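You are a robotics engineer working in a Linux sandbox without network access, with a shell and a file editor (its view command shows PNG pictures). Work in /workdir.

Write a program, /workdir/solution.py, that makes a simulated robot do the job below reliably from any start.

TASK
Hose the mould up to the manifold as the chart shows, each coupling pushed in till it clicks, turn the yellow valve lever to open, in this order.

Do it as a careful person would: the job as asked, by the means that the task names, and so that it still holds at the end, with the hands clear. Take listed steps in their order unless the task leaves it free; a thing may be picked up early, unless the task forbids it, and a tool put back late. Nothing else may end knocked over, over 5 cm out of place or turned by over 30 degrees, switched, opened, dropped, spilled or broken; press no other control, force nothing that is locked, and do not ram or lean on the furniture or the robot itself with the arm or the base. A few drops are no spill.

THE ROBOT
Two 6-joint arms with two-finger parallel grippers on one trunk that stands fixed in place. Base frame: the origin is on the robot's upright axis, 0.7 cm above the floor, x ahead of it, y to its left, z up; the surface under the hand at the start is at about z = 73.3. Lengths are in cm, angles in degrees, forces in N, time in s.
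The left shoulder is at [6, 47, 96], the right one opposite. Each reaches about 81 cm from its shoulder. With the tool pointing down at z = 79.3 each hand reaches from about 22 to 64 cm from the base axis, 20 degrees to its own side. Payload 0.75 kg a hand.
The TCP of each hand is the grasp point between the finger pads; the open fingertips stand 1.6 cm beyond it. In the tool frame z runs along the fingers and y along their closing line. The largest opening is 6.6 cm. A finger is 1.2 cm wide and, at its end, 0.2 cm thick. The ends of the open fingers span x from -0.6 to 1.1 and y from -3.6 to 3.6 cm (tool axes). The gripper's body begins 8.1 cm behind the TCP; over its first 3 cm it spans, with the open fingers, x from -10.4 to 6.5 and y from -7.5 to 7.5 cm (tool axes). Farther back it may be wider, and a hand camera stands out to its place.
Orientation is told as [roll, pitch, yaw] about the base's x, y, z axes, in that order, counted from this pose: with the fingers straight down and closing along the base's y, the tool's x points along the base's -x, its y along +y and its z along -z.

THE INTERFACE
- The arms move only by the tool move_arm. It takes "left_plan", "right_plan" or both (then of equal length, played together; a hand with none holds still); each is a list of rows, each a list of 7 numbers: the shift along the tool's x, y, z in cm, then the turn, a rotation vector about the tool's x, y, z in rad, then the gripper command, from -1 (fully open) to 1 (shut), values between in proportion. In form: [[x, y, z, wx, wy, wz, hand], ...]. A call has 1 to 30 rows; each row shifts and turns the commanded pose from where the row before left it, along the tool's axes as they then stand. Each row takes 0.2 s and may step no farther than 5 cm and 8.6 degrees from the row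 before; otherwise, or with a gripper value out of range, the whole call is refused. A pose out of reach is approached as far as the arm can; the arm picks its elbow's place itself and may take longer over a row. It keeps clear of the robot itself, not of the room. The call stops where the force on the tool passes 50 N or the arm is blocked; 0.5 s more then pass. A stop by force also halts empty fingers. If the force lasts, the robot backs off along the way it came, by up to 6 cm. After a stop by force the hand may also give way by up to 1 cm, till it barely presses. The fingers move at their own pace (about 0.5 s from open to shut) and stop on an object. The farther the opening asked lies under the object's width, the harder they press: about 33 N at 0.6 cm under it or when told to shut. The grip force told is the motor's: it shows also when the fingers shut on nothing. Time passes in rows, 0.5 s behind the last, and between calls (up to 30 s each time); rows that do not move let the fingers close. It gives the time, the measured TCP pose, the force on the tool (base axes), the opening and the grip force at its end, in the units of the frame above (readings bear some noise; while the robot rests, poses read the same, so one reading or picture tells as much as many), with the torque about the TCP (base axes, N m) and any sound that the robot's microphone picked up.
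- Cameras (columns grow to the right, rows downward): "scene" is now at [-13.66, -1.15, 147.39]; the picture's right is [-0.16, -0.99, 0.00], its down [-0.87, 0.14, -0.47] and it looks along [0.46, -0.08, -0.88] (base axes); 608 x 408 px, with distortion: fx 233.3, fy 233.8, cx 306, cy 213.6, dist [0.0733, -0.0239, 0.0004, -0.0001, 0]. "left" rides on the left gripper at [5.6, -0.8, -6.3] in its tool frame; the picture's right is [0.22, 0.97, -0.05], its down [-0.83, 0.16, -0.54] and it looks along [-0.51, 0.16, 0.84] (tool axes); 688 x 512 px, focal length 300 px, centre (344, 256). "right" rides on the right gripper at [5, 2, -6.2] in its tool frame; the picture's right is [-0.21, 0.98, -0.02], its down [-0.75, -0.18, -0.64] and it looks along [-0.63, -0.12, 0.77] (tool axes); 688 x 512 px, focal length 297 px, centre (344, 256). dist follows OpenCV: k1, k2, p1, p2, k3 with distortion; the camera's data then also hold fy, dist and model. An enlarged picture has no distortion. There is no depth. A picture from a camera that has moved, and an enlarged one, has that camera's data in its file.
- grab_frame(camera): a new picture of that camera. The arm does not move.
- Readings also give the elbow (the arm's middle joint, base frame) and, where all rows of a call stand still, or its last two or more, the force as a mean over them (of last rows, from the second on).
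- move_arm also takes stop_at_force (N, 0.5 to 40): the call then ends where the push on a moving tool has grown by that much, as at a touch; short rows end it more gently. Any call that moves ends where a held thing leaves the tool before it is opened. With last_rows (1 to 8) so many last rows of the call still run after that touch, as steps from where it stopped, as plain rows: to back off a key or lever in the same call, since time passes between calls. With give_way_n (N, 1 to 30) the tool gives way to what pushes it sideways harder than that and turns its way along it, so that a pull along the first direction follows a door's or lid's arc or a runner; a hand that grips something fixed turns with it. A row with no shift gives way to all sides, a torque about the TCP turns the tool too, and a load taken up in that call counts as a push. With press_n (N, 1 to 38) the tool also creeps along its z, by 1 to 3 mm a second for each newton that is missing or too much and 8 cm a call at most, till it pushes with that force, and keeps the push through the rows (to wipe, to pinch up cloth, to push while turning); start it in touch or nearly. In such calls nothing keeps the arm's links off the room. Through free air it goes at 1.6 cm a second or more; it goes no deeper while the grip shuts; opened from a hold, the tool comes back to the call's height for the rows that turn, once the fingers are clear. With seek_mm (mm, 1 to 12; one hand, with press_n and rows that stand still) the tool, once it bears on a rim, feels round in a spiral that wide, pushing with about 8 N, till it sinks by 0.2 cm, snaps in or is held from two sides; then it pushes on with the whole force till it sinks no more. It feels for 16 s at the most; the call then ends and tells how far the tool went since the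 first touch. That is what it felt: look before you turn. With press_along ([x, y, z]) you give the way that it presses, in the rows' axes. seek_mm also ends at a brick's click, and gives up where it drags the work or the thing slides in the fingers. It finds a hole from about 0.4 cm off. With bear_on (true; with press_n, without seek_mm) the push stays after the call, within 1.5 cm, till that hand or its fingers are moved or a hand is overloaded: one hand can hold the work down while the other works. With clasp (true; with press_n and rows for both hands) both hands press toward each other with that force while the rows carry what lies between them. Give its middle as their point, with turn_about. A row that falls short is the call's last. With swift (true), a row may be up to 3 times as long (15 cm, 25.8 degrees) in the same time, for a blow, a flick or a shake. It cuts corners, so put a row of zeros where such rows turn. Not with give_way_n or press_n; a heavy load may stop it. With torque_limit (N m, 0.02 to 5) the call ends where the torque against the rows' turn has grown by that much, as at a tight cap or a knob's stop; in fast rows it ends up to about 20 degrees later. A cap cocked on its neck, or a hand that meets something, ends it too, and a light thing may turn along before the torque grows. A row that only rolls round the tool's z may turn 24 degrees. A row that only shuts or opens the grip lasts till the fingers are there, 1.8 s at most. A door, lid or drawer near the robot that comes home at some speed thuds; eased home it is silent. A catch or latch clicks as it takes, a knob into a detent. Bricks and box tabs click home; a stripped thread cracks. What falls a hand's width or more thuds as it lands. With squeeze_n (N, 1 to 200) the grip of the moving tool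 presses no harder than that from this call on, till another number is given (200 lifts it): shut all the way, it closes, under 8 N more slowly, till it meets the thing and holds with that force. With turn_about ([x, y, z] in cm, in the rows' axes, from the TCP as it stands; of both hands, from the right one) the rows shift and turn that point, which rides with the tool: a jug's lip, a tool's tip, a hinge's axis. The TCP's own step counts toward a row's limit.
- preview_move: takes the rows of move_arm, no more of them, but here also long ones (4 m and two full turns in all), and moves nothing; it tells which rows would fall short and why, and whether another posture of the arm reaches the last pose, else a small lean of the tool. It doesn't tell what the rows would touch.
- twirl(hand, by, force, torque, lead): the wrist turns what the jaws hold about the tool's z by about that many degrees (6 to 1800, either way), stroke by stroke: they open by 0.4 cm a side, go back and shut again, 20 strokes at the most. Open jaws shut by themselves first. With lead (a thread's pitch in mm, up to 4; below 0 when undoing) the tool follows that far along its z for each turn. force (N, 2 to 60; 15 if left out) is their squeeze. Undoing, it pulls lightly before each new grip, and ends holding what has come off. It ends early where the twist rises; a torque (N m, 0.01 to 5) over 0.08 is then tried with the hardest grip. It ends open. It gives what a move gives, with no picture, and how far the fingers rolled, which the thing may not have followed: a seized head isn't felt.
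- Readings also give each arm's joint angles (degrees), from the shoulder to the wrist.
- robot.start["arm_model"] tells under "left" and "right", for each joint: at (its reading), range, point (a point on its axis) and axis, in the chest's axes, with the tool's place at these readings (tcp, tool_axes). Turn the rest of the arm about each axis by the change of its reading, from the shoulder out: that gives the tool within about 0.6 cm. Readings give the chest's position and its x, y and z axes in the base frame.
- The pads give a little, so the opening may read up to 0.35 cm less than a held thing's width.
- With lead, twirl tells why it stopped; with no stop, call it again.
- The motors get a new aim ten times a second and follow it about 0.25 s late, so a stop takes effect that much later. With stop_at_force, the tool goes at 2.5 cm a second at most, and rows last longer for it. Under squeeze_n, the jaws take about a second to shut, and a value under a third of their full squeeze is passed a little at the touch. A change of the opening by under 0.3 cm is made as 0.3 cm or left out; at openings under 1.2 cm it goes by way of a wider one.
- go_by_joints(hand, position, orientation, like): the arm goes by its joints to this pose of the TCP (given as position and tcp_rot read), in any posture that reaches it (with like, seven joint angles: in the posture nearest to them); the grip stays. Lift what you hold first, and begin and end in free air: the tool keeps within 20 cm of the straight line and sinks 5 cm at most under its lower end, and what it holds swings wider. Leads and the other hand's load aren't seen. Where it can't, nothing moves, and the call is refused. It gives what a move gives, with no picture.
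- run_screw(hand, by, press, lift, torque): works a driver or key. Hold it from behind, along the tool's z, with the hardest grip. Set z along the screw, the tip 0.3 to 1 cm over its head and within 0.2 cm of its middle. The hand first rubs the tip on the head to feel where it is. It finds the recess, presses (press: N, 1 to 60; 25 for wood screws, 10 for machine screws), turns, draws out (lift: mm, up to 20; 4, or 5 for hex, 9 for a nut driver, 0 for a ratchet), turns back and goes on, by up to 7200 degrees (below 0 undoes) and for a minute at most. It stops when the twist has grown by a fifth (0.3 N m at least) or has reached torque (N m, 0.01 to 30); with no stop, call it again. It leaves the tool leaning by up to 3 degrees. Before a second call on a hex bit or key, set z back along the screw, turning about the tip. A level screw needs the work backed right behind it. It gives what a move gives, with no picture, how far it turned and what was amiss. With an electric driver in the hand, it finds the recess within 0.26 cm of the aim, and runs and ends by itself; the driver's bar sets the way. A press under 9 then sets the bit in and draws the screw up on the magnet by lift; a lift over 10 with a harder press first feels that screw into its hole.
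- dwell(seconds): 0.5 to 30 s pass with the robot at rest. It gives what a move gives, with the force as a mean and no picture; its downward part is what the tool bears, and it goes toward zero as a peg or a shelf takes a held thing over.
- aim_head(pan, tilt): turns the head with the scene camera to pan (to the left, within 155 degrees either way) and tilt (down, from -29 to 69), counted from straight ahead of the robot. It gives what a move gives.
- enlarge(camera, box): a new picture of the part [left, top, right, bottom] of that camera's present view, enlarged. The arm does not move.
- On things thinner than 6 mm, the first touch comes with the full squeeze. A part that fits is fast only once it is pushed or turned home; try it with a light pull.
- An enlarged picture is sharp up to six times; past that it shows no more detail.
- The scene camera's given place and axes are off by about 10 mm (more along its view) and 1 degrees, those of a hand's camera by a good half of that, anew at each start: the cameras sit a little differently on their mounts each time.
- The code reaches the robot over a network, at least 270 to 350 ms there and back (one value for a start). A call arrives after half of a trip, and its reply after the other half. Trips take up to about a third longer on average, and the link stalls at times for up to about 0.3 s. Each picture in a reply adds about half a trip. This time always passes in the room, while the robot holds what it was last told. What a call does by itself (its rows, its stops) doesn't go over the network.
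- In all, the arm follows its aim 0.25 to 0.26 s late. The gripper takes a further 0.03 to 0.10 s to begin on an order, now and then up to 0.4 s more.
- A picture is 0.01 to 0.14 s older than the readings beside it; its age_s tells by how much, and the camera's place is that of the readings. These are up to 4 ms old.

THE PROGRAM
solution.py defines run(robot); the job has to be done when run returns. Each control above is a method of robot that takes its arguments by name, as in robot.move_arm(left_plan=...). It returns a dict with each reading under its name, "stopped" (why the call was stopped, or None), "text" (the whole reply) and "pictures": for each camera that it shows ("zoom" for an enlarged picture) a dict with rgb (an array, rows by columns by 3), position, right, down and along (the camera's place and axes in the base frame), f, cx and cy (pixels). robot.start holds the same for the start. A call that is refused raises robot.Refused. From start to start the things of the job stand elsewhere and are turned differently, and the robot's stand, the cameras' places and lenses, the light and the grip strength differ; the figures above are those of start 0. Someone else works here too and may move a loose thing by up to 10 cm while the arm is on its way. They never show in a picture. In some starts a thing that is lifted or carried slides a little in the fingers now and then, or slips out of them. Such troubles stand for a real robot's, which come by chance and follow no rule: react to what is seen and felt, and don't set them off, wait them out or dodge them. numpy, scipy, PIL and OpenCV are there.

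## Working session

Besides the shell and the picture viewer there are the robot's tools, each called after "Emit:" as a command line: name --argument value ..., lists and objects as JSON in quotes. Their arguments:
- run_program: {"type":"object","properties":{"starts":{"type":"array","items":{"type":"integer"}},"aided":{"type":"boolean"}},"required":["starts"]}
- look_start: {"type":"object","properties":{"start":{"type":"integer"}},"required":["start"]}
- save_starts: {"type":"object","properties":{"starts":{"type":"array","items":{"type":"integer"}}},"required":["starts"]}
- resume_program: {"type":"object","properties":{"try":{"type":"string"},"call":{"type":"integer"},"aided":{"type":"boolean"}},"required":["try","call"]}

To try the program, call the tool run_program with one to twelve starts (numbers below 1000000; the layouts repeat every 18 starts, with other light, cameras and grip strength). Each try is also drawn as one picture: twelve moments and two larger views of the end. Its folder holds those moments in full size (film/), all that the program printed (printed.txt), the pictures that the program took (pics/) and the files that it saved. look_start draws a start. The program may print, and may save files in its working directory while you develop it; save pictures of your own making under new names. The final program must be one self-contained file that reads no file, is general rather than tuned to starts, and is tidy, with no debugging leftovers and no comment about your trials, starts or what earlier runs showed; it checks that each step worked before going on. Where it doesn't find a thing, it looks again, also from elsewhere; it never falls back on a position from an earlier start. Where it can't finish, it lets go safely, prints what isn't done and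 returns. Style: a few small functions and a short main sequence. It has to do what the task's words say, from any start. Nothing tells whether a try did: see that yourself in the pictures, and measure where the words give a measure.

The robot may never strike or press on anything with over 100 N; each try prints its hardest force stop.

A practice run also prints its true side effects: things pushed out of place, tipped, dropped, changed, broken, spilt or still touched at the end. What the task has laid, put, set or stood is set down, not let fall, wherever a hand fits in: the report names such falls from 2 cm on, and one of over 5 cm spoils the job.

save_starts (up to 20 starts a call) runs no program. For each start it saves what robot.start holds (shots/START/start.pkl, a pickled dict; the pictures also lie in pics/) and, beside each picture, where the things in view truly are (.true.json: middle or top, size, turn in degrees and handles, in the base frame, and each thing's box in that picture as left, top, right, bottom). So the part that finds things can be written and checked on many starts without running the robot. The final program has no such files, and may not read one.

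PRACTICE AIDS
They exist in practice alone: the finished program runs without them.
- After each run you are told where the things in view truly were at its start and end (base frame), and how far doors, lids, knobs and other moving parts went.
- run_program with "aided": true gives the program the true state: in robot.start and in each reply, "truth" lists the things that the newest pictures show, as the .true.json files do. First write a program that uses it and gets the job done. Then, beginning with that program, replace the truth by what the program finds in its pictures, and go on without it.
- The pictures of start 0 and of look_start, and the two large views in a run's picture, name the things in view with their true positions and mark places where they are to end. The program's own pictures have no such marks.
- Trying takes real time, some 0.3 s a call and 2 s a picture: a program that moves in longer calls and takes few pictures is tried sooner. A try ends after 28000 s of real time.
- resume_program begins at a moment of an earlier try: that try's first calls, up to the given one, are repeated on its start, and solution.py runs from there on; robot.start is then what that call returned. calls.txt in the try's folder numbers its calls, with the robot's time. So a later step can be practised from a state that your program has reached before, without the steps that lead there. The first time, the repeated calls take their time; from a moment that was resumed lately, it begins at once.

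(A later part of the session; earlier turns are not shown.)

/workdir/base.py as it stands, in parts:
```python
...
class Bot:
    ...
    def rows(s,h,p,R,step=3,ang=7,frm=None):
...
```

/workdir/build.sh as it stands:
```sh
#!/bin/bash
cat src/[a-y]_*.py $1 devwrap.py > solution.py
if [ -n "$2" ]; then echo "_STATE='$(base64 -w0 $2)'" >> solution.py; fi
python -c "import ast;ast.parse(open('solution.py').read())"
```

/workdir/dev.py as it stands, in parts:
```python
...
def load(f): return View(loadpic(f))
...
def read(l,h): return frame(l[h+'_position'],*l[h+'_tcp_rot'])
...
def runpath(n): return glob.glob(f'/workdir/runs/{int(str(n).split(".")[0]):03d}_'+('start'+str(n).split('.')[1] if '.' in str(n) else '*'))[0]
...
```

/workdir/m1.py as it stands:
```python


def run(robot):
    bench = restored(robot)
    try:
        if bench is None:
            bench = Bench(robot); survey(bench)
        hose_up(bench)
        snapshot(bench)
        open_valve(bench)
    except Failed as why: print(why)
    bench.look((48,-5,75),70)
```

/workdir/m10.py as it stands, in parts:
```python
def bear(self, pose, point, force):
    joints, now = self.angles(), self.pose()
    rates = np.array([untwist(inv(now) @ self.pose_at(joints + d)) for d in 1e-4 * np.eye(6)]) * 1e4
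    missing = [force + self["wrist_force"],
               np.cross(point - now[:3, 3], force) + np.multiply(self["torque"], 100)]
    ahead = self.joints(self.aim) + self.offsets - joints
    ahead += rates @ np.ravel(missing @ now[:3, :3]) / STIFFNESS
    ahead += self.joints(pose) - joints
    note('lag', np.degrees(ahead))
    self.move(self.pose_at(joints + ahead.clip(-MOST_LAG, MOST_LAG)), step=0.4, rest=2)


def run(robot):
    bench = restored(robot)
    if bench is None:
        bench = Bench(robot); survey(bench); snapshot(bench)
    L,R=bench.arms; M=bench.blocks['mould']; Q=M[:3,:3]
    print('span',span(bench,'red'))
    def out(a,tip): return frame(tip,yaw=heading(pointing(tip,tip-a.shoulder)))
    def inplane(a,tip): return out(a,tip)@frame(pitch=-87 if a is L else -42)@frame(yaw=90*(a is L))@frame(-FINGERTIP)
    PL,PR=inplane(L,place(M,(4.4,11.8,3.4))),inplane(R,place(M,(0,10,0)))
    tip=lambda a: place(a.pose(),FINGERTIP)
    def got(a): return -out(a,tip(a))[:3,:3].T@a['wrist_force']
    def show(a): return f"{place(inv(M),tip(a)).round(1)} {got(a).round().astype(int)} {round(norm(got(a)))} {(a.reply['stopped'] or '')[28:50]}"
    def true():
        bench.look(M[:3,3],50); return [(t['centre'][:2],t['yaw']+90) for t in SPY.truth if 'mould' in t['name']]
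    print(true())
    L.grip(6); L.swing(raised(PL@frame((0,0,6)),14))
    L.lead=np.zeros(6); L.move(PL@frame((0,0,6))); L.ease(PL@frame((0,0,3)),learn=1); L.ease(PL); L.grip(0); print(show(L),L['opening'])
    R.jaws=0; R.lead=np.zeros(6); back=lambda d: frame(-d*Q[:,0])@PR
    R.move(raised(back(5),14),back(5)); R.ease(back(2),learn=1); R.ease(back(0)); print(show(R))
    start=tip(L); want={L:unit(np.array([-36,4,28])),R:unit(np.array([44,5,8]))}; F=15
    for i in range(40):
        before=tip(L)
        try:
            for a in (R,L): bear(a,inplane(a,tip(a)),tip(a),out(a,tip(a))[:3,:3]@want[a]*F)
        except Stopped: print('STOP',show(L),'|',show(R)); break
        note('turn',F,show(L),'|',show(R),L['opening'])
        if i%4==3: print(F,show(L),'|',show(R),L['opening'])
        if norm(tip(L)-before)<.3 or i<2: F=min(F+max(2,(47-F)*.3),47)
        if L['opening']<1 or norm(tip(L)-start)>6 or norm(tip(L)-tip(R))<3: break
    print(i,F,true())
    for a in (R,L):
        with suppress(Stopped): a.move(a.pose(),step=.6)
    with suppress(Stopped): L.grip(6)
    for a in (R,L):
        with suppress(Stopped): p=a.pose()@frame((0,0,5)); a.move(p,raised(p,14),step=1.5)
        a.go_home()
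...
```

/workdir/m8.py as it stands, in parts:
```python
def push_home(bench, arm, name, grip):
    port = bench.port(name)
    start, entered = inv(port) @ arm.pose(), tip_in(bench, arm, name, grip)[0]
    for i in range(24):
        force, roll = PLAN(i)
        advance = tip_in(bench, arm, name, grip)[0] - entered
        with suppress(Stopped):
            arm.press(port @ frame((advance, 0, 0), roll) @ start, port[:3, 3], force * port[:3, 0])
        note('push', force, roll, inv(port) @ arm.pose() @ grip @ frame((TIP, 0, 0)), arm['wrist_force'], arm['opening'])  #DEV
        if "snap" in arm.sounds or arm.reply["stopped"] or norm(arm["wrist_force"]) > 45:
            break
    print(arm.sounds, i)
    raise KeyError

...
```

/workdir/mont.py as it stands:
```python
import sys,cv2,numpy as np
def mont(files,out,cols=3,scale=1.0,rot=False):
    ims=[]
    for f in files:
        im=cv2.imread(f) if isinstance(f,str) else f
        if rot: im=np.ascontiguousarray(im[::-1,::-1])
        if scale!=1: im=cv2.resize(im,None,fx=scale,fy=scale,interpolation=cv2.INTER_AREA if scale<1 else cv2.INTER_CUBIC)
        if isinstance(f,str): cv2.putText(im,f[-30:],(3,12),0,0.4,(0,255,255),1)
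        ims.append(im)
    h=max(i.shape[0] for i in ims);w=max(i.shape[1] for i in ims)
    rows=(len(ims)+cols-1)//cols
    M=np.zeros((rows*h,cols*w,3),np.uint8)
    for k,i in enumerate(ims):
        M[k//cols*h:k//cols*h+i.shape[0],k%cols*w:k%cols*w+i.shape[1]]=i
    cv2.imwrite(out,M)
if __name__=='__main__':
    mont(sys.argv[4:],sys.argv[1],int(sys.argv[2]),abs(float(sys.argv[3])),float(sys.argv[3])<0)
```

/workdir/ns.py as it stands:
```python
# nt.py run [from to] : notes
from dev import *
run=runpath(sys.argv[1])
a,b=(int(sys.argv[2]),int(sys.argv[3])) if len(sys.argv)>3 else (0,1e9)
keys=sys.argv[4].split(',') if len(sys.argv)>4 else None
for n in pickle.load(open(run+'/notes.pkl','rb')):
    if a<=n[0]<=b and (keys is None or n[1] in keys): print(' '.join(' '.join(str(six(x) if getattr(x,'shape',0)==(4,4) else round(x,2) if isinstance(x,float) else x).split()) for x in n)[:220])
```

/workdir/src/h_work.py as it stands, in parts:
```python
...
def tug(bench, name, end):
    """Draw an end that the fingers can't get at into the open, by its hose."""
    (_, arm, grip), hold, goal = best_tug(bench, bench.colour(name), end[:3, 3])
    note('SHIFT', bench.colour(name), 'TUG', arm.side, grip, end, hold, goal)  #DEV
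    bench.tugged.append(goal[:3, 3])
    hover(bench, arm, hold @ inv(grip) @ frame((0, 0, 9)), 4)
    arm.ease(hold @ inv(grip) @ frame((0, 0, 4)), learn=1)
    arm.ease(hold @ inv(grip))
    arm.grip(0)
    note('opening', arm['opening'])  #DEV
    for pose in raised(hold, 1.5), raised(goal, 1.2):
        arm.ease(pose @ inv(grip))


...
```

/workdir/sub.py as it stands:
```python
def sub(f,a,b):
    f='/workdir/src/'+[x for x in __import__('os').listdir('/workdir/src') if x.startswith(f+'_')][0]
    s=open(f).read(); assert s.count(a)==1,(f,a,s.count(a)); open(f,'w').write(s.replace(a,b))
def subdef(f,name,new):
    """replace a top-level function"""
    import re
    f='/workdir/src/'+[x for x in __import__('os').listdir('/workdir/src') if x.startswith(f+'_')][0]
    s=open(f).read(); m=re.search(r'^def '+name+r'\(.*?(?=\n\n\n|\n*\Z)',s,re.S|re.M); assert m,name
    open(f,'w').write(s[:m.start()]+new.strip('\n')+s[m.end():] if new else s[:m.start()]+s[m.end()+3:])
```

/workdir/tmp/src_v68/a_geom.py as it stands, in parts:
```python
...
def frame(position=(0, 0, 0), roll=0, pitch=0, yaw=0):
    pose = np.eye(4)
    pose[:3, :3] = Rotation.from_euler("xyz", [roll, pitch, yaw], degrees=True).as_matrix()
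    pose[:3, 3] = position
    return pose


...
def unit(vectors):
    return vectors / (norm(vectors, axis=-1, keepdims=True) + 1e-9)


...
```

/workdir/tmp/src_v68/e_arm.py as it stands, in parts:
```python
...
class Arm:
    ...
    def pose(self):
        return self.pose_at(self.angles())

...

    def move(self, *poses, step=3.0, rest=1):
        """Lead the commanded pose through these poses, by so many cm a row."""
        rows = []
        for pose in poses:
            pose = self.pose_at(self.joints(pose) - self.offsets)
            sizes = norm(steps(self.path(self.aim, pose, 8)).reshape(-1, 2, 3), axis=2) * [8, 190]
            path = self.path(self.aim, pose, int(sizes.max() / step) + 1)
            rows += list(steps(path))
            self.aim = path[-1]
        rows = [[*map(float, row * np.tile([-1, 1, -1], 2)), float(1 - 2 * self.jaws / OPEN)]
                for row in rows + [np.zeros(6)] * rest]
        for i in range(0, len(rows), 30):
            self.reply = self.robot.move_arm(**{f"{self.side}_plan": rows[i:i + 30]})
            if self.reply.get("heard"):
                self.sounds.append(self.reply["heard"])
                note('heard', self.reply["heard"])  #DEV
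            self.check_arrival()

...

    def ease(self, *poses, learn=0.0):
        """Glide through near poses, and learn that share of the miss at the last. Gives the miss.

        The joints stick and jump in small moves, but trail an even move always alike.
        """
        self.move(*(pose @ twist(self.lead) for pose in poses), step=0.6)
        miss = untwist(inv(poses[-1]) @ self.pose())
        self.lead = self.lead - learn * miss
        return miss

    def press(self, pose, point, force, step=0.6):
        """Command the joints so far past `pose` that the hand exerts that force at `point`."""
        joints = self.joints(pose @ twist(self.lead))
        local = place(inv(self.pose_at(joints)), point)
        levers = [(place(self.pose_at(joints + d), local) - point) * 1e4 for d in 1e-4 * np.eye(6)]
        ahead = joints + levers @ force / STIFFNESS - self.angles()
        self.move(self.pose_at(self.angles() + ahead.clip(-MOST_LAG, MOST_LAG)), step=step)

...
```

Emit:
run_program --starts '[137,141]' --aided true

```text
start 137: the program ran to its end; ended at 133 s after 67 calls; force stops 0; side effects: none; picture: runs/074_start137/film.png
truly, at the start (base frame, cm): black hose middle [30.3, 22.8, 73.9]; black coupling middle [39.8, 18.4, 74.2], turned -144.0 degrees; black coupling middle [35.8, 12.9, 74.2], turned -126.0 degrees; red hose middle [29.1, 0.3, 73.8]; red coupling middle [40.0, 3.8, 74.2], turned -136.0 degrees; red coupling middle [39.3, -9.5, 74.2], turned -85.0 degrees; blue hose middle [30.2, -21.8, 73.9]; blue coupling middle [40.2, -22.3, 74.2], turned -144.0 degrees; blue coupling middle [36.8, -34.4, 74.2], turned -131.0 degrees; yellow valve lever middle [54.2, 12.1, 83.3], turned to 0.0 degrees (shut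 0.0, open 90.0); steel mould middle [59.5, -13.4, 78.6], turned -47.0 degrees
truly, at the end (base frame, cm): black hose middle [30.3, 22.8, 73.9]; black coupling middle [39.8, 18.4, 74.2], turned -144.0 degrees; black coupling middle [35.8, 12.9, 74.2], turned -126.0 degrees; red hose middle [27.1, 0.8, 73.8]; red coupling middle [36.9, 7.5, 74.2], turned -122.0 degrees; red coupling middle [39.3, -9.5, 74.2], turned -87.0 degrees; blue hose middle [30.2, -21.8, 73.9]; blue coupling middle [40.2, -22.3, 74.2], turned -144.0 degrees; blue coupling middle [36.8, -34.4, 74.2], turned -131.0 degrees; yellow valve lever middle [54.2, 12.1, 83.3], turned to 0.0 degrees (shut 0.0, open 90.0)
truly, parts that move: yellow valve lever turns from 0 (shut) to 90 (open) degrees: 0 at the start, 0 to 0 on the way, 0 at the end
span 44.834807928121094
[]
[ 4.2 12.   3. ] [14  0 -8] 16  2.24
[-0.3  9.9 -0.4] [14  0 -3] 15 
2 36.024 [([59.5, -13.4], 43.0)]
seen [ 0.18 -0.22 -0.31 -0.26  0.04 -0.27]

start 141: the program crashed; ended at 88 s after 47 calls; force stops 0; side effects: wt mould is still touched; picture: runs/074_start141/film.png
truly, at the start (base frame, cm): black hose middle [38.1, 29.1, 73.7]; black coupling middle [45.0, 38.9, 74.1], turned -58.0 degrees; black coupling middle [49.0, 29.9, 74.1], turned -55.0 degrees; red hose middle [26.0, 6.7, 73.7]; red coupling middle [39.0, 14.2, 74.1], turned -112.0 degrees; red coupling middle [35.3, -4.7, 74.1], turned -88.0 degrees; blue hose middle [30.9, -24.4, 73.7]; blue coupling middle [34.9, -12.5, 74.1], turned -64.0 degrees; blue coupling middle [45.9, -28.1, 74.1], turned -83.0 degrees; yellow valve lever middle [52.7, 14.9, 83.2], turned to 0.0 degrees (shut 0.0, open 90.0); steel mould middle [60.9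, -9.7, 78.5], turned -32.0 degrees
truly, at the end (base frame, cm): black hose middle [38.1, 29.1, 73.7]; black coupling middle [45.0, 38.9, 74.1], turned -58.0 degrees; black coupling middle [49.0, 29.9, 74.1], turned -55.0 degrees; red hose middle [26.0, 6.7, 73.7]; red coupling middle [39.0, 14.2, 74.1], turned -112.0 degrees; red coupling middle [35.3, -4.7, 74.1], turned -88.0 degrees; blue hose middle [30.9, -24.4, 73.7]; blue coupling middle [34.9, -12.5, 74.1], turned -64.0 degrees; blue coupling middle [45.9, -28.1, 74.1], turned -83.0 degrees; yellow valve lever middle [52.7, 14.9, 83.2], turned to 0.0 degrees (shut 0.0, open 90.0); steel mould middle [60.9, -9.7, 78.5], turned -32.0 degrees; notebook middle [67.3, -49.5, 73.8], turned -92.0 degrees
truly, parts that move: yellow valve lever turns from 0 (shut) to 90 (open) degrees: 0 at the start, 0 to 0 on the way, 0 at the end
span 47.96902253332431
[]
[ 3.9 12.1  2.4] [ 3  1 -4] 5  2.35
Traceback (most recent call last):
  File "solution.py", line 1615, in run
    try: _run(SPY)
         ~~~~^^^^^
  File "solution.py", line 1577, in run
    R.move(raised(back(5),14),back(5)); R.ease(back(2),learn=1); R.ease(back(0)); print(show(R))
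    ~~~~~~^^^^^^^^^^^^^^^^^^^^^^^^^^^^
  File "solution.py", line 626, in move
    self.check_arrival()
    ~~~~~~~~~~~~~~~~~~^^
  File "solution.py", line 632, in check_arrival
    raise Stopped(f"the {self.side} arm was stopped")
<run_path>.Stopped: the right arm was stopped
```

```bash
cd /workdir; python ns.py 74.137 40 80 lag,turn,STOP | cut -c1-200; python ns.py 74.141 30 80 STOP | cut -c1-260; cat > t76.py <<'E'
from dev import *
run=runpath(sys.argv[1])
for l in pickle.load(open(run+'/log.pkl','rb')):
    r=l[3]
    if l[1]=='call' and int(sys.argv[2])<=r['n']<=int(sys.argv[3]):
        s=l[2].get('hand') or list(l[2])[0][:-5]
        print(r['n'],l[0][:4],s[0],r[s+'_position'],np.round(r[s+'_wrist_force']).astype(int),np.delete(np.round(r[s+'_joint angles']).astype(int),2),r[s+'_opening'],*[x[:170] for x in r['text'].split('\n') if 'reach' in x or 'stopped' in x])
E
python t76.py 74.137 41 66; python t76.py 74.141 45 47; ls runs/074_*/state*
```

```text
51 lag [ 0.98 -1.07 -0.9 -5.18 -2.16 4.35]
52 lag [ 0.55 -1.82 -0.93 -0.03 -1.27 0.44]
53 turn 15 [ 4.3 12. 3. ] [-1 1 8] 8 | [-0.3 10.5 -0.4] [13 1 -4] 14 2.23
53 lag [ 1.38 -2.19 -2.15 9.04 -3.35 -7.35]
54 lag [ 1.28 -2.31 -0.63 -0.58 -1.72 0.05]
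55 turn 24.6 [ 4.3 12. 3. ] [-15 3 13] 20 | [-0.2 11.2 -0.4] [27 0 0] 27 2.23
55 lag [ 2.1 -2.8 -2.81 4.58 -3.43 -2.92]
56 lag [ 1.21 -2.89 -0.77 -1.09 -1.96 0.38]
57 turn 31.32 [ 4.3 12. 3. ] [-9 2 16] 19 | [ 2.2 13.1 2.5] [ 0 -1 6] 7 2.23
47 STOP [None, "row 20 (row 20: the arm can't take that pose from this posture; short by 2.9 cm and 1.0 degrees)"]
41 go_b r [27.14, -51.93, 107.74] [8 0 6] [-13 -26 112   0  95 -14] 6.6
43 move l [27.1, 52.04, 107.71] [4 0 1] [-13 -26 112   0  95 -13] 6.0
44 go_b l [44.2, -1.24, 95.63] [-5  7  5] [ 52  31 104   0 -41  90] 6.0
45 move l [44.93, -0.57, 81.77] [-6  6  5] [ 51  52 100   1 -56  92] 6.0
46 move l [47.0, -2.9, 81.81] [-7  9  9] [ 51  55  91   1 -51  92] 6.0
47 move l [48.86, -5.45, 81.87] [-8  9  6] [ 51  58  82   0 -46  92] 6.0
48 move l [48.85, -5.48, 81.86] [-9 11  8] [ 51  59  82   1 -46  92] 2.24
49 move r [42.97, -15.69, 80.22] [2 1 4] [ 40  27 121  -1 -10   2] 0.0
50 move r [44.88, -14.1, 79.87] [-8 -6  3] [ 40  30 115   0  -7   1] 0.0
51 move r [46.57, -12.47, 80.12] [-11  -9   3] [ 41  32 109   7  -4  -5] 0.0
52 move r [46.16, -11.99, 80.16] [-9 -9  4] [ 41  32 109  -2  -4   3] 0.0
53 move l [48.88, -5.45, 81.84] [ 0 -1 -8] [ 51  59  82   1 -46  92] 2.23
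54 move r [45.72, -11.51, 80.14] [-20 -18   0] [ 42  32 110   1  -5  -1] 0.0
55 move l [48.89, -5.38, 81.83] [  7 -13 -13] [ 51  59  82   1 -46  92] 2.23
56 move r [46.18, -8.66, 83.02] [ 0  0 -6] [ 44  31 108   5  -8  -2] 0.0
57 move l [48.86, -5.37, 81.85] [  4  -8 -16] [ 51  59  82   1 -47  92] 2.23
59 move r [46.14, -8.72, 82.72] [1 0 3] [ 44  31 108   6  -8  -3] 0.0
60 move l [48.84, -5.38, 81.87] [ 3 -3  5] [ 51  59  82   1 -47  92] 2.23
61 move l [48.76, -5.29, 81.4] [0 0 3] [ 51  59  82   1 -47  92] 6.04
62 move r [43.03, -11.35, 97.96] [ 1  0 -9] [ 44   8 108   1  18   1] 0.0
63 go_b r [27.24, -52.03, 107.69] [ 7 -1  3] [-13 -26 112   0  94 -13] 0.0
64 move l [45.54, -1.17, 93.32] [ 8 -8 -8] [ 51  34 102   1 -40  92] 6.04
65 go_b l [27.15, 51.99, 107.66] [4 0 1] [-13 -26 112   0  95 -13] 6.04
45 move l [47.06, -5.85, 82.88] [-7  8  7] [ 52  57  85  -2 -49  88] 6.0
46 move l [46.87, -5.85, 81.89] [-3  2  4] [ 52  58  85  -2 -49  83] 2.35
47 move r [45.18, -16.46, 82.01] [1 2 3] [ 38  25 116 -19   1  18] 0.0 right hand out of reach, approached as far as the arm can: row 20 (row 20: the arm can't take that pose from this posture; short by 2.9 cm and 1.0 degrees)
runs/074_start137/state41.pkl
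runs/074_start141/state39.pkl
```

```bash
cd /workdir && sed -i 's/pitch=-87 if a is L else -42/pitch=-80 if a is L else -24/; s/place(M,(0,10,0))/place(M,(0,9.7,0))/; s/np.array(\[44,5,8\])/np.array([44,4,6])/' m10.py && ./build.sh m10.py runs/074_start137/state41.pkl
```

```text
(no output)
```

Emit:
resume_program --try "runs/074_start137" --call 41 --aided true

```text
start 137: the program ran to its end; ended at 146 s after 35 calls; force stops 2, the hardest at 50 N; side effects: none; picture: runs/075_start137/film.png
truly, at the start (base frame, cm): black hose middle [30.3, 22.8, 73.9]; black coupling middle [39.8, 18.4, 74.2], turned -144.0 degrees; black coupling middle [35.8, 12.9, 74.2], turned -126.0 degrees; red hose middle [29.1, 0.3, 73.8]; red coupling middle [40.0, 3.8, 74.2], turned -136.0 degrees; red coupling middle [39.3, -9.5, 74.2], turned -85.0 degrees; blue hose middle [30.2, -21.8, 73.9]; blue coupling middle [40.2, -22.3, 74.2], turned -144.0 degrees; blue coupling middle [36.8, -34.4, 74.2], turned -131.0 degrees; yellow valve lever middle [54.2, 12.1, 83.3], turned to 0.0 degrees (shut 0.0, open 90.0); steel mould middle [59.5, -13.4, 78.6], turned -47.0 degrees
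truly, at the end (base frame, cm): black hose middle [30.3, 22.8, 73.9]; black coupling middle [39.8, 18.4, 74.2], turned -144.0 degrees; black coupling middle [35.8, 12.9, 74.2], turned -126.0 degrees; red hose middle [29.1, 0.3, 73.8]; red coupling middle [40.0, 3.8, 74.2], turned -136.0 degrees; red coupling middle [39.3, -9.5, 74.2], turned -85.0 degrees; blue hose middle [30.2, -21.8, 73.9]; blue coupling middle [40.2, -22.3, 74.2], turned -144.0 degrees; blue coupling middle [36.8, -34.4, 74.2], turned -131.0 degrees; yellow valve lever middle [54.2, 12.1, 83.3], turned to 0.0 degrees (shut 0.0, open 90.0)
truly, parts that move: yellow valve lever turns from 0 (shut) to 90 (open) degrees: 0 at the start, 0 to 0 on the way, 0 at the end
span 44.834807928121094
[]
[ 4.4 11.9  2.9] [ 6  0 -2] 6  2.4
[-0.3  9.7 -0.4] [15  0 -4] 16 
36.024 [ 4.6 11.9  2.9] [-21   3  24] 31  | [-0.1 11.  -0.5] [34  2  4] 34  2.38
STOP [ 4.6 12.   2.9] [-30   3  29] 42  | [-0.  11.9 -0.3] [-1  0 -1] 1 ): the force on the to
7 45.62176 [([59.5, -13.4], 43.0)]
seen [ 0.23 -0.16 -0.3  -0.28  0.01 -0.55]
```

```bash
cd /workdir && python ns.py 75.137 40 80 lag,turn | cut -c1-200; python t76.py 75.137 62 72
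```

```text
51 lag [ 0.57 -1.29 -0.54 0.15 -2.21 -0.22]
52 lag [ 0.62 -1.48 -0.89 -0.27 -1.59 0.52]
53 turn 15 [ 4.4 11.9 2.9] [-3 1 5] 5 | [-0.3 9.9 -0.5] [2 1 0] 2 2.38
53 lag [ 0.75 -2.54 -2.17 0.4 -3.94 1.13]
54 lag [ 1.44 -2.57 -0.9 -0.83 -1.52 -0.24]
55 turn 24.6 [ 4.5 11.9 2.9] [-4 2 12] 13 | [-0.3 10.1 -0.5] [23 2 2] 23 2.38
55 lag [ 1.31 -2.99 -3.13 -1.14 -3.96 0.74]
56 lag [ 1.54 -3.03 -0.5 0.4 -1.84 -0.46]
57 turn 31.32 [ 4.5 11.9 2.9] [-19 3 18] 26 | [-0.3 10.2 -0.5] [32 2 3] 32 2.38
57 lag [ 1.22 -3.32 -3.48 0.66 -4.28 0.33]
58 lag [ 1.5 -3.56 -0.48 0.07 -1.51 -0.42]
59 turn 36.02 [ 4.6 11.9 2.9] [-21 3 24] 31 | [-0.1 11. -0.5] [34 2 4] 34 2.38
59 lag [ 1.2 -3.39 -4.09 1.01 -3.61 -1.49]
60 lag [ 1.74 -3.58 -0.2 0.09 -0.94 -0.21]
61 turn 39.32 [ 4.6 12. 2.9] [-27 3 22] 35 | [ 0. 11.7 -0.4] [42 1 10] 44 2.38
61 lag [ 1.86 -2.75 -4.29 -0.4 -2.46 -0.58]
62 lag [ 2.33 -4.16 -0.29 -0.86 -0.47 -0.07]
63 turn 41.62 [ 4.6 12. 2.9] [-23 3 25] 34 | [ 0. 11.7 -0.3] [48 4 4] 49 2.36
63 lag [ 1.38 -2.74 -4.69 2.04 -1.54 -1.15]
64 lag [ 2.53 -4.41 0.03 -1.05 -0.2 1.34]
65 turn 43.62 [ 4.6 12. 2.9] [-30 3 29] 42 | [ 0. 11.7 -0.3] [47 2 12] 49 2.36
65 lag [ 2.76 -2.07 -4.66 -0.3 -1.01 -1.34]
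62 move r [45.65, -10.44, 80.37] [-33 -36  -4] [42 35 94  1 25  1] 0.0
63 move l [49.08, -5.19, 81.94] [ 12 -20 -25] [ 51  56  83   0 -38  92] 2.36
64 move r [45.63, -10.44, 80.39] [-33 -33 -12] [42 35 94  3 25  0] 0.0
65 move l [49.06, -5.21, 81.94] [ 16 -25 -29] [ 51  56  83   0 -38  92] 2.36
66 move r [45.46, -10.29, 80.45] [1 0 1] [42 35 94  3 26 -1] 0.0 stopped in row 4 (right hand): the force on the tool passed its limit at 50 N (the readings are from after the stop); the commanded pose is now the measured one
68 move r [45.49, -10.34, 80.45] [2 2 0] [42 35 94  3 26 -1] 0.0
69 move l [49.03, -5.25, 81.97] [-6  7  2] [ 51  56  83   0 -39  93] 2.28 stopped in row 12 (left hand): the force on the tool passed its limit at 50 N (the readings are from after the stop); the commanded pose is now the measured one
70 move l [49.02, -5.25, 81.96] [-1  1 -1] [ 51  56  83   0 -39  93] 5.97
71 move r [43.57, -11.81, 97.85] [ 0  0 -7] [42 16 87  3 52  0] 0.0
72 go_b r [27.27, -52.0, 107.73] [ 7 -1  5] [-13 -26 112   0  94 -13] 0.0
```

```bash
cd /workdir && python - <<'E'
s=open('m10.py').read()
s=s.replace("R:unit(np.array([44,4,6]))}","R:.93*unit(np.array([44,4,6]))}")
s=s.replace("except Stopped: print('STOP',show(L),'|',show(R)); break","except Stopped:\n            print('STOP',show(L),'|',show(R))\n            for a in (L,R): a.aim=frame(a['position'],*a['tcp_rot'])\n            break")
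s=s.replace("ahead += rates @","ahead += 0.7 * rates @").replace("range(40)","range(24)").replace("    print(true())\n","")
open('m10.py','w').write(s)
E
./build.sh m10.py
```

```text
(no output)
```

Emit:
run_program --starts '[132,136,141]' --aided true

```text
start 132: the program ran to its end; ended at 155 s after 81 calls; force stops 1, the hardest at 50 N; side effects: none; picture: runs/076_start132/film.png
truly, at the start (base frame, cm): black hose middle [30.2, 19.2, 74.6]; black coupling middle [39.7, 20.4, 74.9], turned -114.0 degrees; black coupling middle [40.9, 14.4, 74.9], turned -94.0 degrees; red hose middle [27.2, -6.5, 74.5]; red coupling middle [38.3, 6.2, 74.9], turned -80.0 degrees; red coupling middle [38.6, -18.6, 74.9], turned -96.0 degrees; blue hose middle [24.6, -28.8, 74.5]; blue coupling middle [36.3, -24.7, 74.9], turned -112.0 degrees; blue coupling middle [32.2, -41.2, 74.9], turned -123.0 degrees; yellow valve lever middle [51.8, 10.0, 84.0], turned to 0.0 degrees (shut 0.0, open 90.0)
truly, at the end (base frame, cm): black hose middle [30.2, 19.2, 74.6]; black coupling middle [39.7, 20.4, 74.9], turned -114.0 degrees; black coupling middle [40.9, 14.4, 74.9], turned -94.0 degrees; red hose middle [27.2, -6.5, 74.5]; red coupling middle [38.3, 6.2, 74.9], turned -80.0 degrees; red coupling middle [38.6, -18.6, 74.9], turned -96.0 degrees; blue hose middle [24.6, -28.8, 74.5]; blue coupling middle [36.3, -24.7, 74.9], turned -112.0 degrees; blue coupling middle [32.2, -41.2, 74.9], turned -123.0 degrees; yellow valve lever middle [51.8, 10.0, 84.0], turned to 0.0 degrees (shut 0.0, open 90.0)
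truly, parts that move: yellow valve lever turns from 0 (shut) to 90 (open) degrees: 0 at the start, 0 to 0 on the way, 0 at the end
span 48.261400053125136
[ 3.8 12.1  2.9] [ 9  1 -4] 10  2.41
[-0.5  9.7 -0.1] [23  1 -8] 24 
36.024 [ 3.9 12.1  2.9] [-25   3  22] 33  | [-0.5  9.6 -0.1] [37  3  2] 37  2.38
45.62176 [ 3.9 12.1  2.9] [-21   4  24] 32  | [-0.4  9.7 -0.1] [41  5  5] 41  2.38
STOP [ 3.9 12.1  2.9] [-39   6  31] 50  | [-0.5  9.5 -0. ] [-5  1  0] 5 ): the force on the to
10 47 [([62.2, -11.6], 71.0)]
seen False

start 136: the program crashed; ended at 83 s after 44 calls; force stops 1, the hardest at 71 N; side effects: wt valve is still touched; picture: runs/076_start136/film.png
truly, at the start (base frame, cm): black hose middle [28.3, 9.8, 74.8]; black coupling middle [37.0, 20.9, 74.8], turned -61.0 degrees; black coupling middle [38.7, 0.6, 74.8], turned -108.0 degrees; red hose middle [33.2, -2.5, 74.4]; red coupling middle [42.1, 12.3, 74.8], turned -80.0 degrees; red coupling middle [44.0, -19.5, 74.8], turned -123.0 degrees; blue hose middle [36.6, -48.9, 74.4]; blue coupling middle [38.2, -35.4, 74.8], turned -37.0 degrees; blue coupling middle [50.0, -47.4, 74.8], turned -53.0 degrees; yellow valve lever middle [51.2, 5.5, 83.9], turned to 0.0 degrees (shut 0.0, open 90.0)
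truly, at the end (base frame, cm): black hose middle [28.3, 9.8, 74.8]; black coupling middle [37.0, 20.9, 74.8], turned -61.0 degrees; black coupling middle [38.7, 0.6, 74.8], turned -108.0 degrees; red hose middle [33.2, -2.5, 74.4]; red coupling middle [42.1, 12.3, 74.8], turned -80.0 degrees; red coupling middle [44.0, -19.5, 74.8], turned -123.0 degrees; blue hose middle [36.6, -48.9, 74.4]; blue coupling middle [38.2, -35.4, 74.8], turned -37.0 degrees; blue coupling middle [50.0, -47.4, 74.8], turned -53.0 degrees; yellow valve lever middle [55.2, 3.3, 83.9], turned to 60.8 degrees (shut 0.0, open 90.0); steel mould middle [64.2, -17.2, 79.2], turned -40.0 degrees; hose chart middle [69.9, 22.5, 87.5], turned -74.0 degrees
truly, parts that move: yellow valve lever turns from 0 (shut) to 90 (open) degrees: 0 at the start, 0 to 60.8 on the way, 60.8 at the end
span 44.14798367750295
Traceback (most recent call last):
  File "solution.py", line 1617, in run
    try: _run(SPY)
         ~~~~^^^^^
  File "solution.py", line 1574, in run
    L.lead=np.zeros(6); L.move(PL@frame((0,0,6))); L.ease(PL@frame((0,0,3)),learn=1); L.ease(PL); L.grip(0); print(show(L),L['opening'])
                                                                                      ~~~~~~^^^^
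  File "solution.py", line 656, in ease
    self.move(*(pose @ twist(self.lead) for pose in poses), step=0.6)
    ~~~~~~~~~^^^^^^^^^^^^^^^^^^^^^^^^^^^^^^^^^^^^^^^^^^^^^^^^^^^^^^^^
  File "solution.py", line 626, in move
    self.check_arrival()
    ~~~~~~~~~~~~~~~~~~^^
  File "solution.py", line 632, in check_arrival
    raise Stopped(f"the {self.side} arm was stopped")
<run_path>.Stopped: the left arm was stopped

start 141: the program ran to its end; ended at 151 s after 83 calls; force stops 1, the hardest at 50 N; side effects: none; picture: runs/076_start141/film.png
truly, at the start (base frame, cm): black hose middle [38.1, 29.1, 73.7]; black coupling middle [45.0, 38.9, 74.1], turned -58.0 degrees; black coupling middle [49.0, 29.9, 74.1], turned -55.0 degrees; red hose middle [26.0, 6.7, 73.7]; red coupling middle [39.0, 14.2, 74.1], turned -112.0 degrees; red coupling middle [35.3, -4.7, 74.1], turned -88.0 degrees; blue hose middle [30.9, -24.4, 73.7]; blue coupling middle [34.9, -12.5, 74.1], turned -64.0 degrees; blue coupling middle [45.9, -28.1, 74.1], turned -83.0 degrees; yellow valve lever middle [52.7, 14.9, 83.2], turned to 0.0 degrees (shut 0.0, open 90.0); steel mould middle [60.9, -9.7, 78.5], turned -32.0 degrees
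truly, at the end (base frame, cm): black hose middle [38.1, 29.1, 73.7]; black coupling middle [45.0, 38.9, 74.1], turned -58.0 degrees; black coupling middle [49.0, 29.9, 74.1], turned -55.0 degrees; red hose middle [26.0, 6.7, 73.7]; red coupling middle [39.0, 14.2, 74.1], turned -112.0 degrees; red coupling middle [35.3, -4.7, 74.1], turned -88.0 degrees; blue hose middle [30.9, -24.4, 73.7]; blue coupling middle [34.9, -12.5, 74.1], turned -64.0 degrees; blue coupling middle [45.9, -28.1, 74.1], turned -83.0 degrees; yellow valve lever middle [52.7, 14.9, 83.2], turned to 0.0 degrees (shut 0.0, open 90.0)
truly, parts that move: yellow valve lever turns from 0 (shut) to 90 (open) degrees: 0 at the start, 0 to 0 on the way, 0 at the end
span 47.97043840713488
[ 4.2 12.   2.3] [ 1 -1  0] 2  2.4
[-0.3  9.6 -0.1] [21  2 -7] 22 
36.024 [ 4.3 12.1  2.3] [-18   2  20] 27  | [-0.3  8.9 -0. ] [37  3  8] 38  2.38
45.62176 [ 4.4 12.1  2.3] [-25   3  26] 36  | [-0.2  8.8  0. ] [42  4  7] 43  2.38
47 [ 4.4 12.1  2.3] [-32   5  31] 45  | [-0.2  8.8  0. ] [41  4  5] 41  2.38
STOP [ 4.4 12.1  2.3] [-32   5  31] 45  | [-0.2  8.6  0.1] [ 1  0 -2] 2 ): the force on the to
12 47 [([60.9, -9.7], 57.0)]
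seen [ 0.28 -0.58 -0.7  -0.64  0.41 -0.4 ]
```

```bash
cd /workdir && cat > solution.py <<'E'
import numpy as np
from scipy.spatial.transform import Rotation
def run(robot):
    r=robot.start
    R=Rotation.from_euler('xyz',r['right_tcp_rot'],degrees=True).as_matrix()*[-1,1,-1]
    def mv(d,n): return robot.move_arm(right_plan=[[*map(float,R.T@np.array(d)),0,0,0,1]]*n,stop_at_force=22)
    for d,n in ((0,0,.5),3),((-.336,-.498,0),20):
        r=mv(d,n); print(r['right_position'],r['right_wrist_force'],r['stopped'],r.get('stops so far'))
E
```

```text
(no output)
```

Emit:
resume_program --try "runs/068_start134" --call 570 --aided true

```text
start 134: the program ran to its end; ended at 1054 s after 2 calls; force stops 0; side effects: wt black hose is still touched; wt red hose is still touched; picture: runs/077_start134/film.png
truly, at the start (base frame, cm): black hose middle [31.4, 28.9, 73.9]; black coupling middle [41.9, 36.4, 74.2], turned -73.0 degrees; black coupling middle [41.4, 22.6, 74.2], turned -96.0 degrees; red hose middle [28.5, -4.5, 73.8]; red coupling middle [35.8, 9.4, 74.2], turned -74.0 degrees; red coupling middle [41.9, -9.1, 74.2], turned -53.0 degrees; blue hose middle [36.2, -35.0, 73.8]; blue coupling middle [42.5, -24.7, 74.2], turned -74.0 degrees; blue coupling middle [50.0, -39.5, 74.2], turned -84.0 degrees; yellow valve lever middle [52.5, 13.1, 83.3], turned to 0.0 degrees (shut 0.0, open 90.0); steel mould middle [59.8, -13.0, 78.6], turned -145.0 degrees
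truly, at the end (base frame, cm): black hose middle [43.4, -6.4, 77.1]; black coupling middle [52.2, -7.4, 78.9], turned -142.0 degrees; black coupling middle [47.3, 0.1, 75.0], turned -6.0 degrees; red hose middle [38.0, 1.0, 78.1]; red coupling middle [48.0, 14.5, 78.9], turned -83.0 degrees; blue hose middle [36.1, -1.3, 75.9]; blue coupling middle [48.8, 8.2, 78.9], turned -83.0 degrees; blue coupling middle [40.5, -17.2, 74.2], turned -141.0 degrees; yellow valve lever middle [52.5, 13.1, 83.3], turned to 0.0 degrees (shut 0.0, open 90.0); steel mould middle [59.8, -13.0, 78.6], turned -145.0 degrees
truly, parts that move: yellow valve lever turns from 0 (shut) to 90 (open) degrees: 0 at the start, 0 to 0 on the way, 0 at the end
[40.87, -8.98, 75.82] [9.5, 8.6, -12.7] None None
[39.94, -10.45, 77.38] [-1.6, -1.5, -2.2] stopped in row 8 (right hand): the force on the tool changed by as much as was asked; the commanded pose now lies on the row's line, as far along as the tool got None
```

```bash
cd /workdir && cat > tmp/ed.py <<'E'
from sub import *
sub('e','def move(self, *poses, step=3.0, rest=1):','def move(self, *poses, step=3.0, rest=1, **guard):')
sub('e','''self.robot.move_arm(**{f"{self.side}_plan": rows[i:i + 30]})''','''self.robot.move_arm(**{f"{self.side}_plan": rows[i:i + 30]}, **guard)''')
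sub('e','def ease(self, *poses, learn=0.0):','def ease(self, *poses, learn=0.0, **guard):')
sub('e','for pose in poses), step=0.6)','for pose in poses), step=0.6, **guard)')
sub('h','''    arm.ease(hold @ inv(grip) @ frame((0, 0, 4)), learn=1)
    arm.ease(hold @ inv(grip))
''','''    arm.ease(hold @ inv(grip) @ frame((0, 0, 4)), learn=1, stop_at_force=25)
    arm.ease(hold @ inv(grip), stop_at_force=25)
''')
sub('h','''        arm.ease(pose @ inv(grip))
''','''        arm.ease(pose @ inv(grip), stop_at_force=25)
''')
E
PYTHONPATH=. python tmp/ed.py; cat > t77.py <<'E'
from dev import *
# change of the force reading over the calls of tugs
D=[]
for r in (59,66,67):
  for run in sorted(glob.glob(f'runs/{r:03d}_*')):
    N=pickle.load(open(run+'/notes.pkl','rb')); Lg={l[3]['n']:l[3] for l in pickle.load(open(run+'/log.pkl','rb')) if l[1]=='call'}
    for i,n in enumerate(N):
        if n[1]=='SHIFT' and n[3]=='TUG' and N[i+1][1]=='opening':
            k=N[i+1][0]; s=n[4]
            try:
                F=np.array([Lg[j][s+'_wrist_force'] for j in range(k-3,k+3)]); P=np.array([Lg[j][s+'_position'] for j in range(k-3,k+3)])
            except KeyError: continue
            D.append(np.r_[norm(np.diff(F,axis=0),axis=1),-np.sum(np.diff(F,axis=0)*unit(np.diff(P,axis=0)),1)])
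D=np.array(D); print(len(D)); print(np.percentile(D,[50,90,97,100],axis=0).round())
E
python t77.py
```

```text
90
[[ 2.  2.  3. 15. 17.  0.  1. -1. 14.  7.]
 [11. 13.  9. 21. 28.  2.  6.  1. 18. 23.]
 [15. 17. 14. 25. 31.  3. 11.  2. 20. 28.]
 [16. 20. 20. 28. 35.  3. 18.  3. 23. 32.]]
```

```bash
cd /workdir && python - <<'E'
s=open('t77.py').read()
s=s.replace("D.append(np.r_[norm(np.diff(F,axis=0),axis=1),-np.sum(np.diff(F,axis=0)*unit(np.diff(P,axis=0)),1)])","u=unit(P[-1]-P[-2]); D.append([-F[-2]@u,-F[-1]@u,norm(F[-1]-F[-2]),norm(F[-1])])")
s+="\nprint(D[D[:,2]>22].round().astype(int).tolist())"
exec(s)
E
```

```text
90
[[ 0.  8. 17. 13.]
 [ 5. 16. 28. 19.]
 [ 8. 19. 31. 23.]
 [12. 25. 35. 42.]]
[[1, 3, 25, 12], [12, 25, 26, 42], [-7, 12, 26, 14], [-5, 15, 25, 17], [-9, 16, 33, 19], [2, 18, 29, 32], [-13, 19, 35, 19], [-7, 17, 31, 19], [-2, 6, 25, 13], [-8, 16, 28, 17], [-6, 19, 28, 19], [-10, 18, 31, 19], [-9, 19, 31, 20], [-7, 18, 28, 19], [-9, 13, 24, 13], [-7, 16, 26, 17], [-3, 7, 23, 12], [-7, 9, 24, 12], [-8, 14, 29, 16], [-10, 18, 32, 19], [-3, 13, 24, 17], [-3, 6, 23, 11], [-4, 15, 23, 16], [-7, 12, 25, 14]]
```

```bash
cd /workdir && cat > tmp/ed.py <<'E'
from sub import *
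sub('e','''    def press(self, pose, point''','''    def feel(self, pose, learn=0.0):
        """Glide to that pose, unless something resists."""
        push = unit((self.pose() - pose)[:3, 3]) @ self["wrist_force"]
        return self.ease(pose, learn=learn, stop_at_force=float(np.clip(28 - push, 18, 40)))

    def press(self, pose, point''')
sub('h','''    arm.ease(hold @ inv(grip) @ frame((0, 0, 4)), learn=1, stop_at_force=25)
    arm.ease(hold @ inv(grip), stop_at_force=25)
''','''    arm.feel(hold @ inv(grip) @ frame((0, 0, 4)), learn=1)
    arm.feel(hold @ inv(grip))
''')
sub('h','''        arm.ease(pose @ inv(grip), stop_at_force=25)
''','''        arm.feel(pose @ inv(grip))
''')
E
PYTHONPATH=. python tmp/ed.py; ./build.sh m1.py; python -c "print([(n,n%18) for n in range(323,345) if n%18 not in (6,8,10,11,15)])"
```

```text
[(323, 17), (324, 0), (325, 1), (326, 2), (327, 3), (328, 4), (329, 5), (331, 7), (333, 9), (336, 12), (337, 13), (338, 14), (340, 16), (341, 17), (342, 0), (343, 1), (344, 2)]
```

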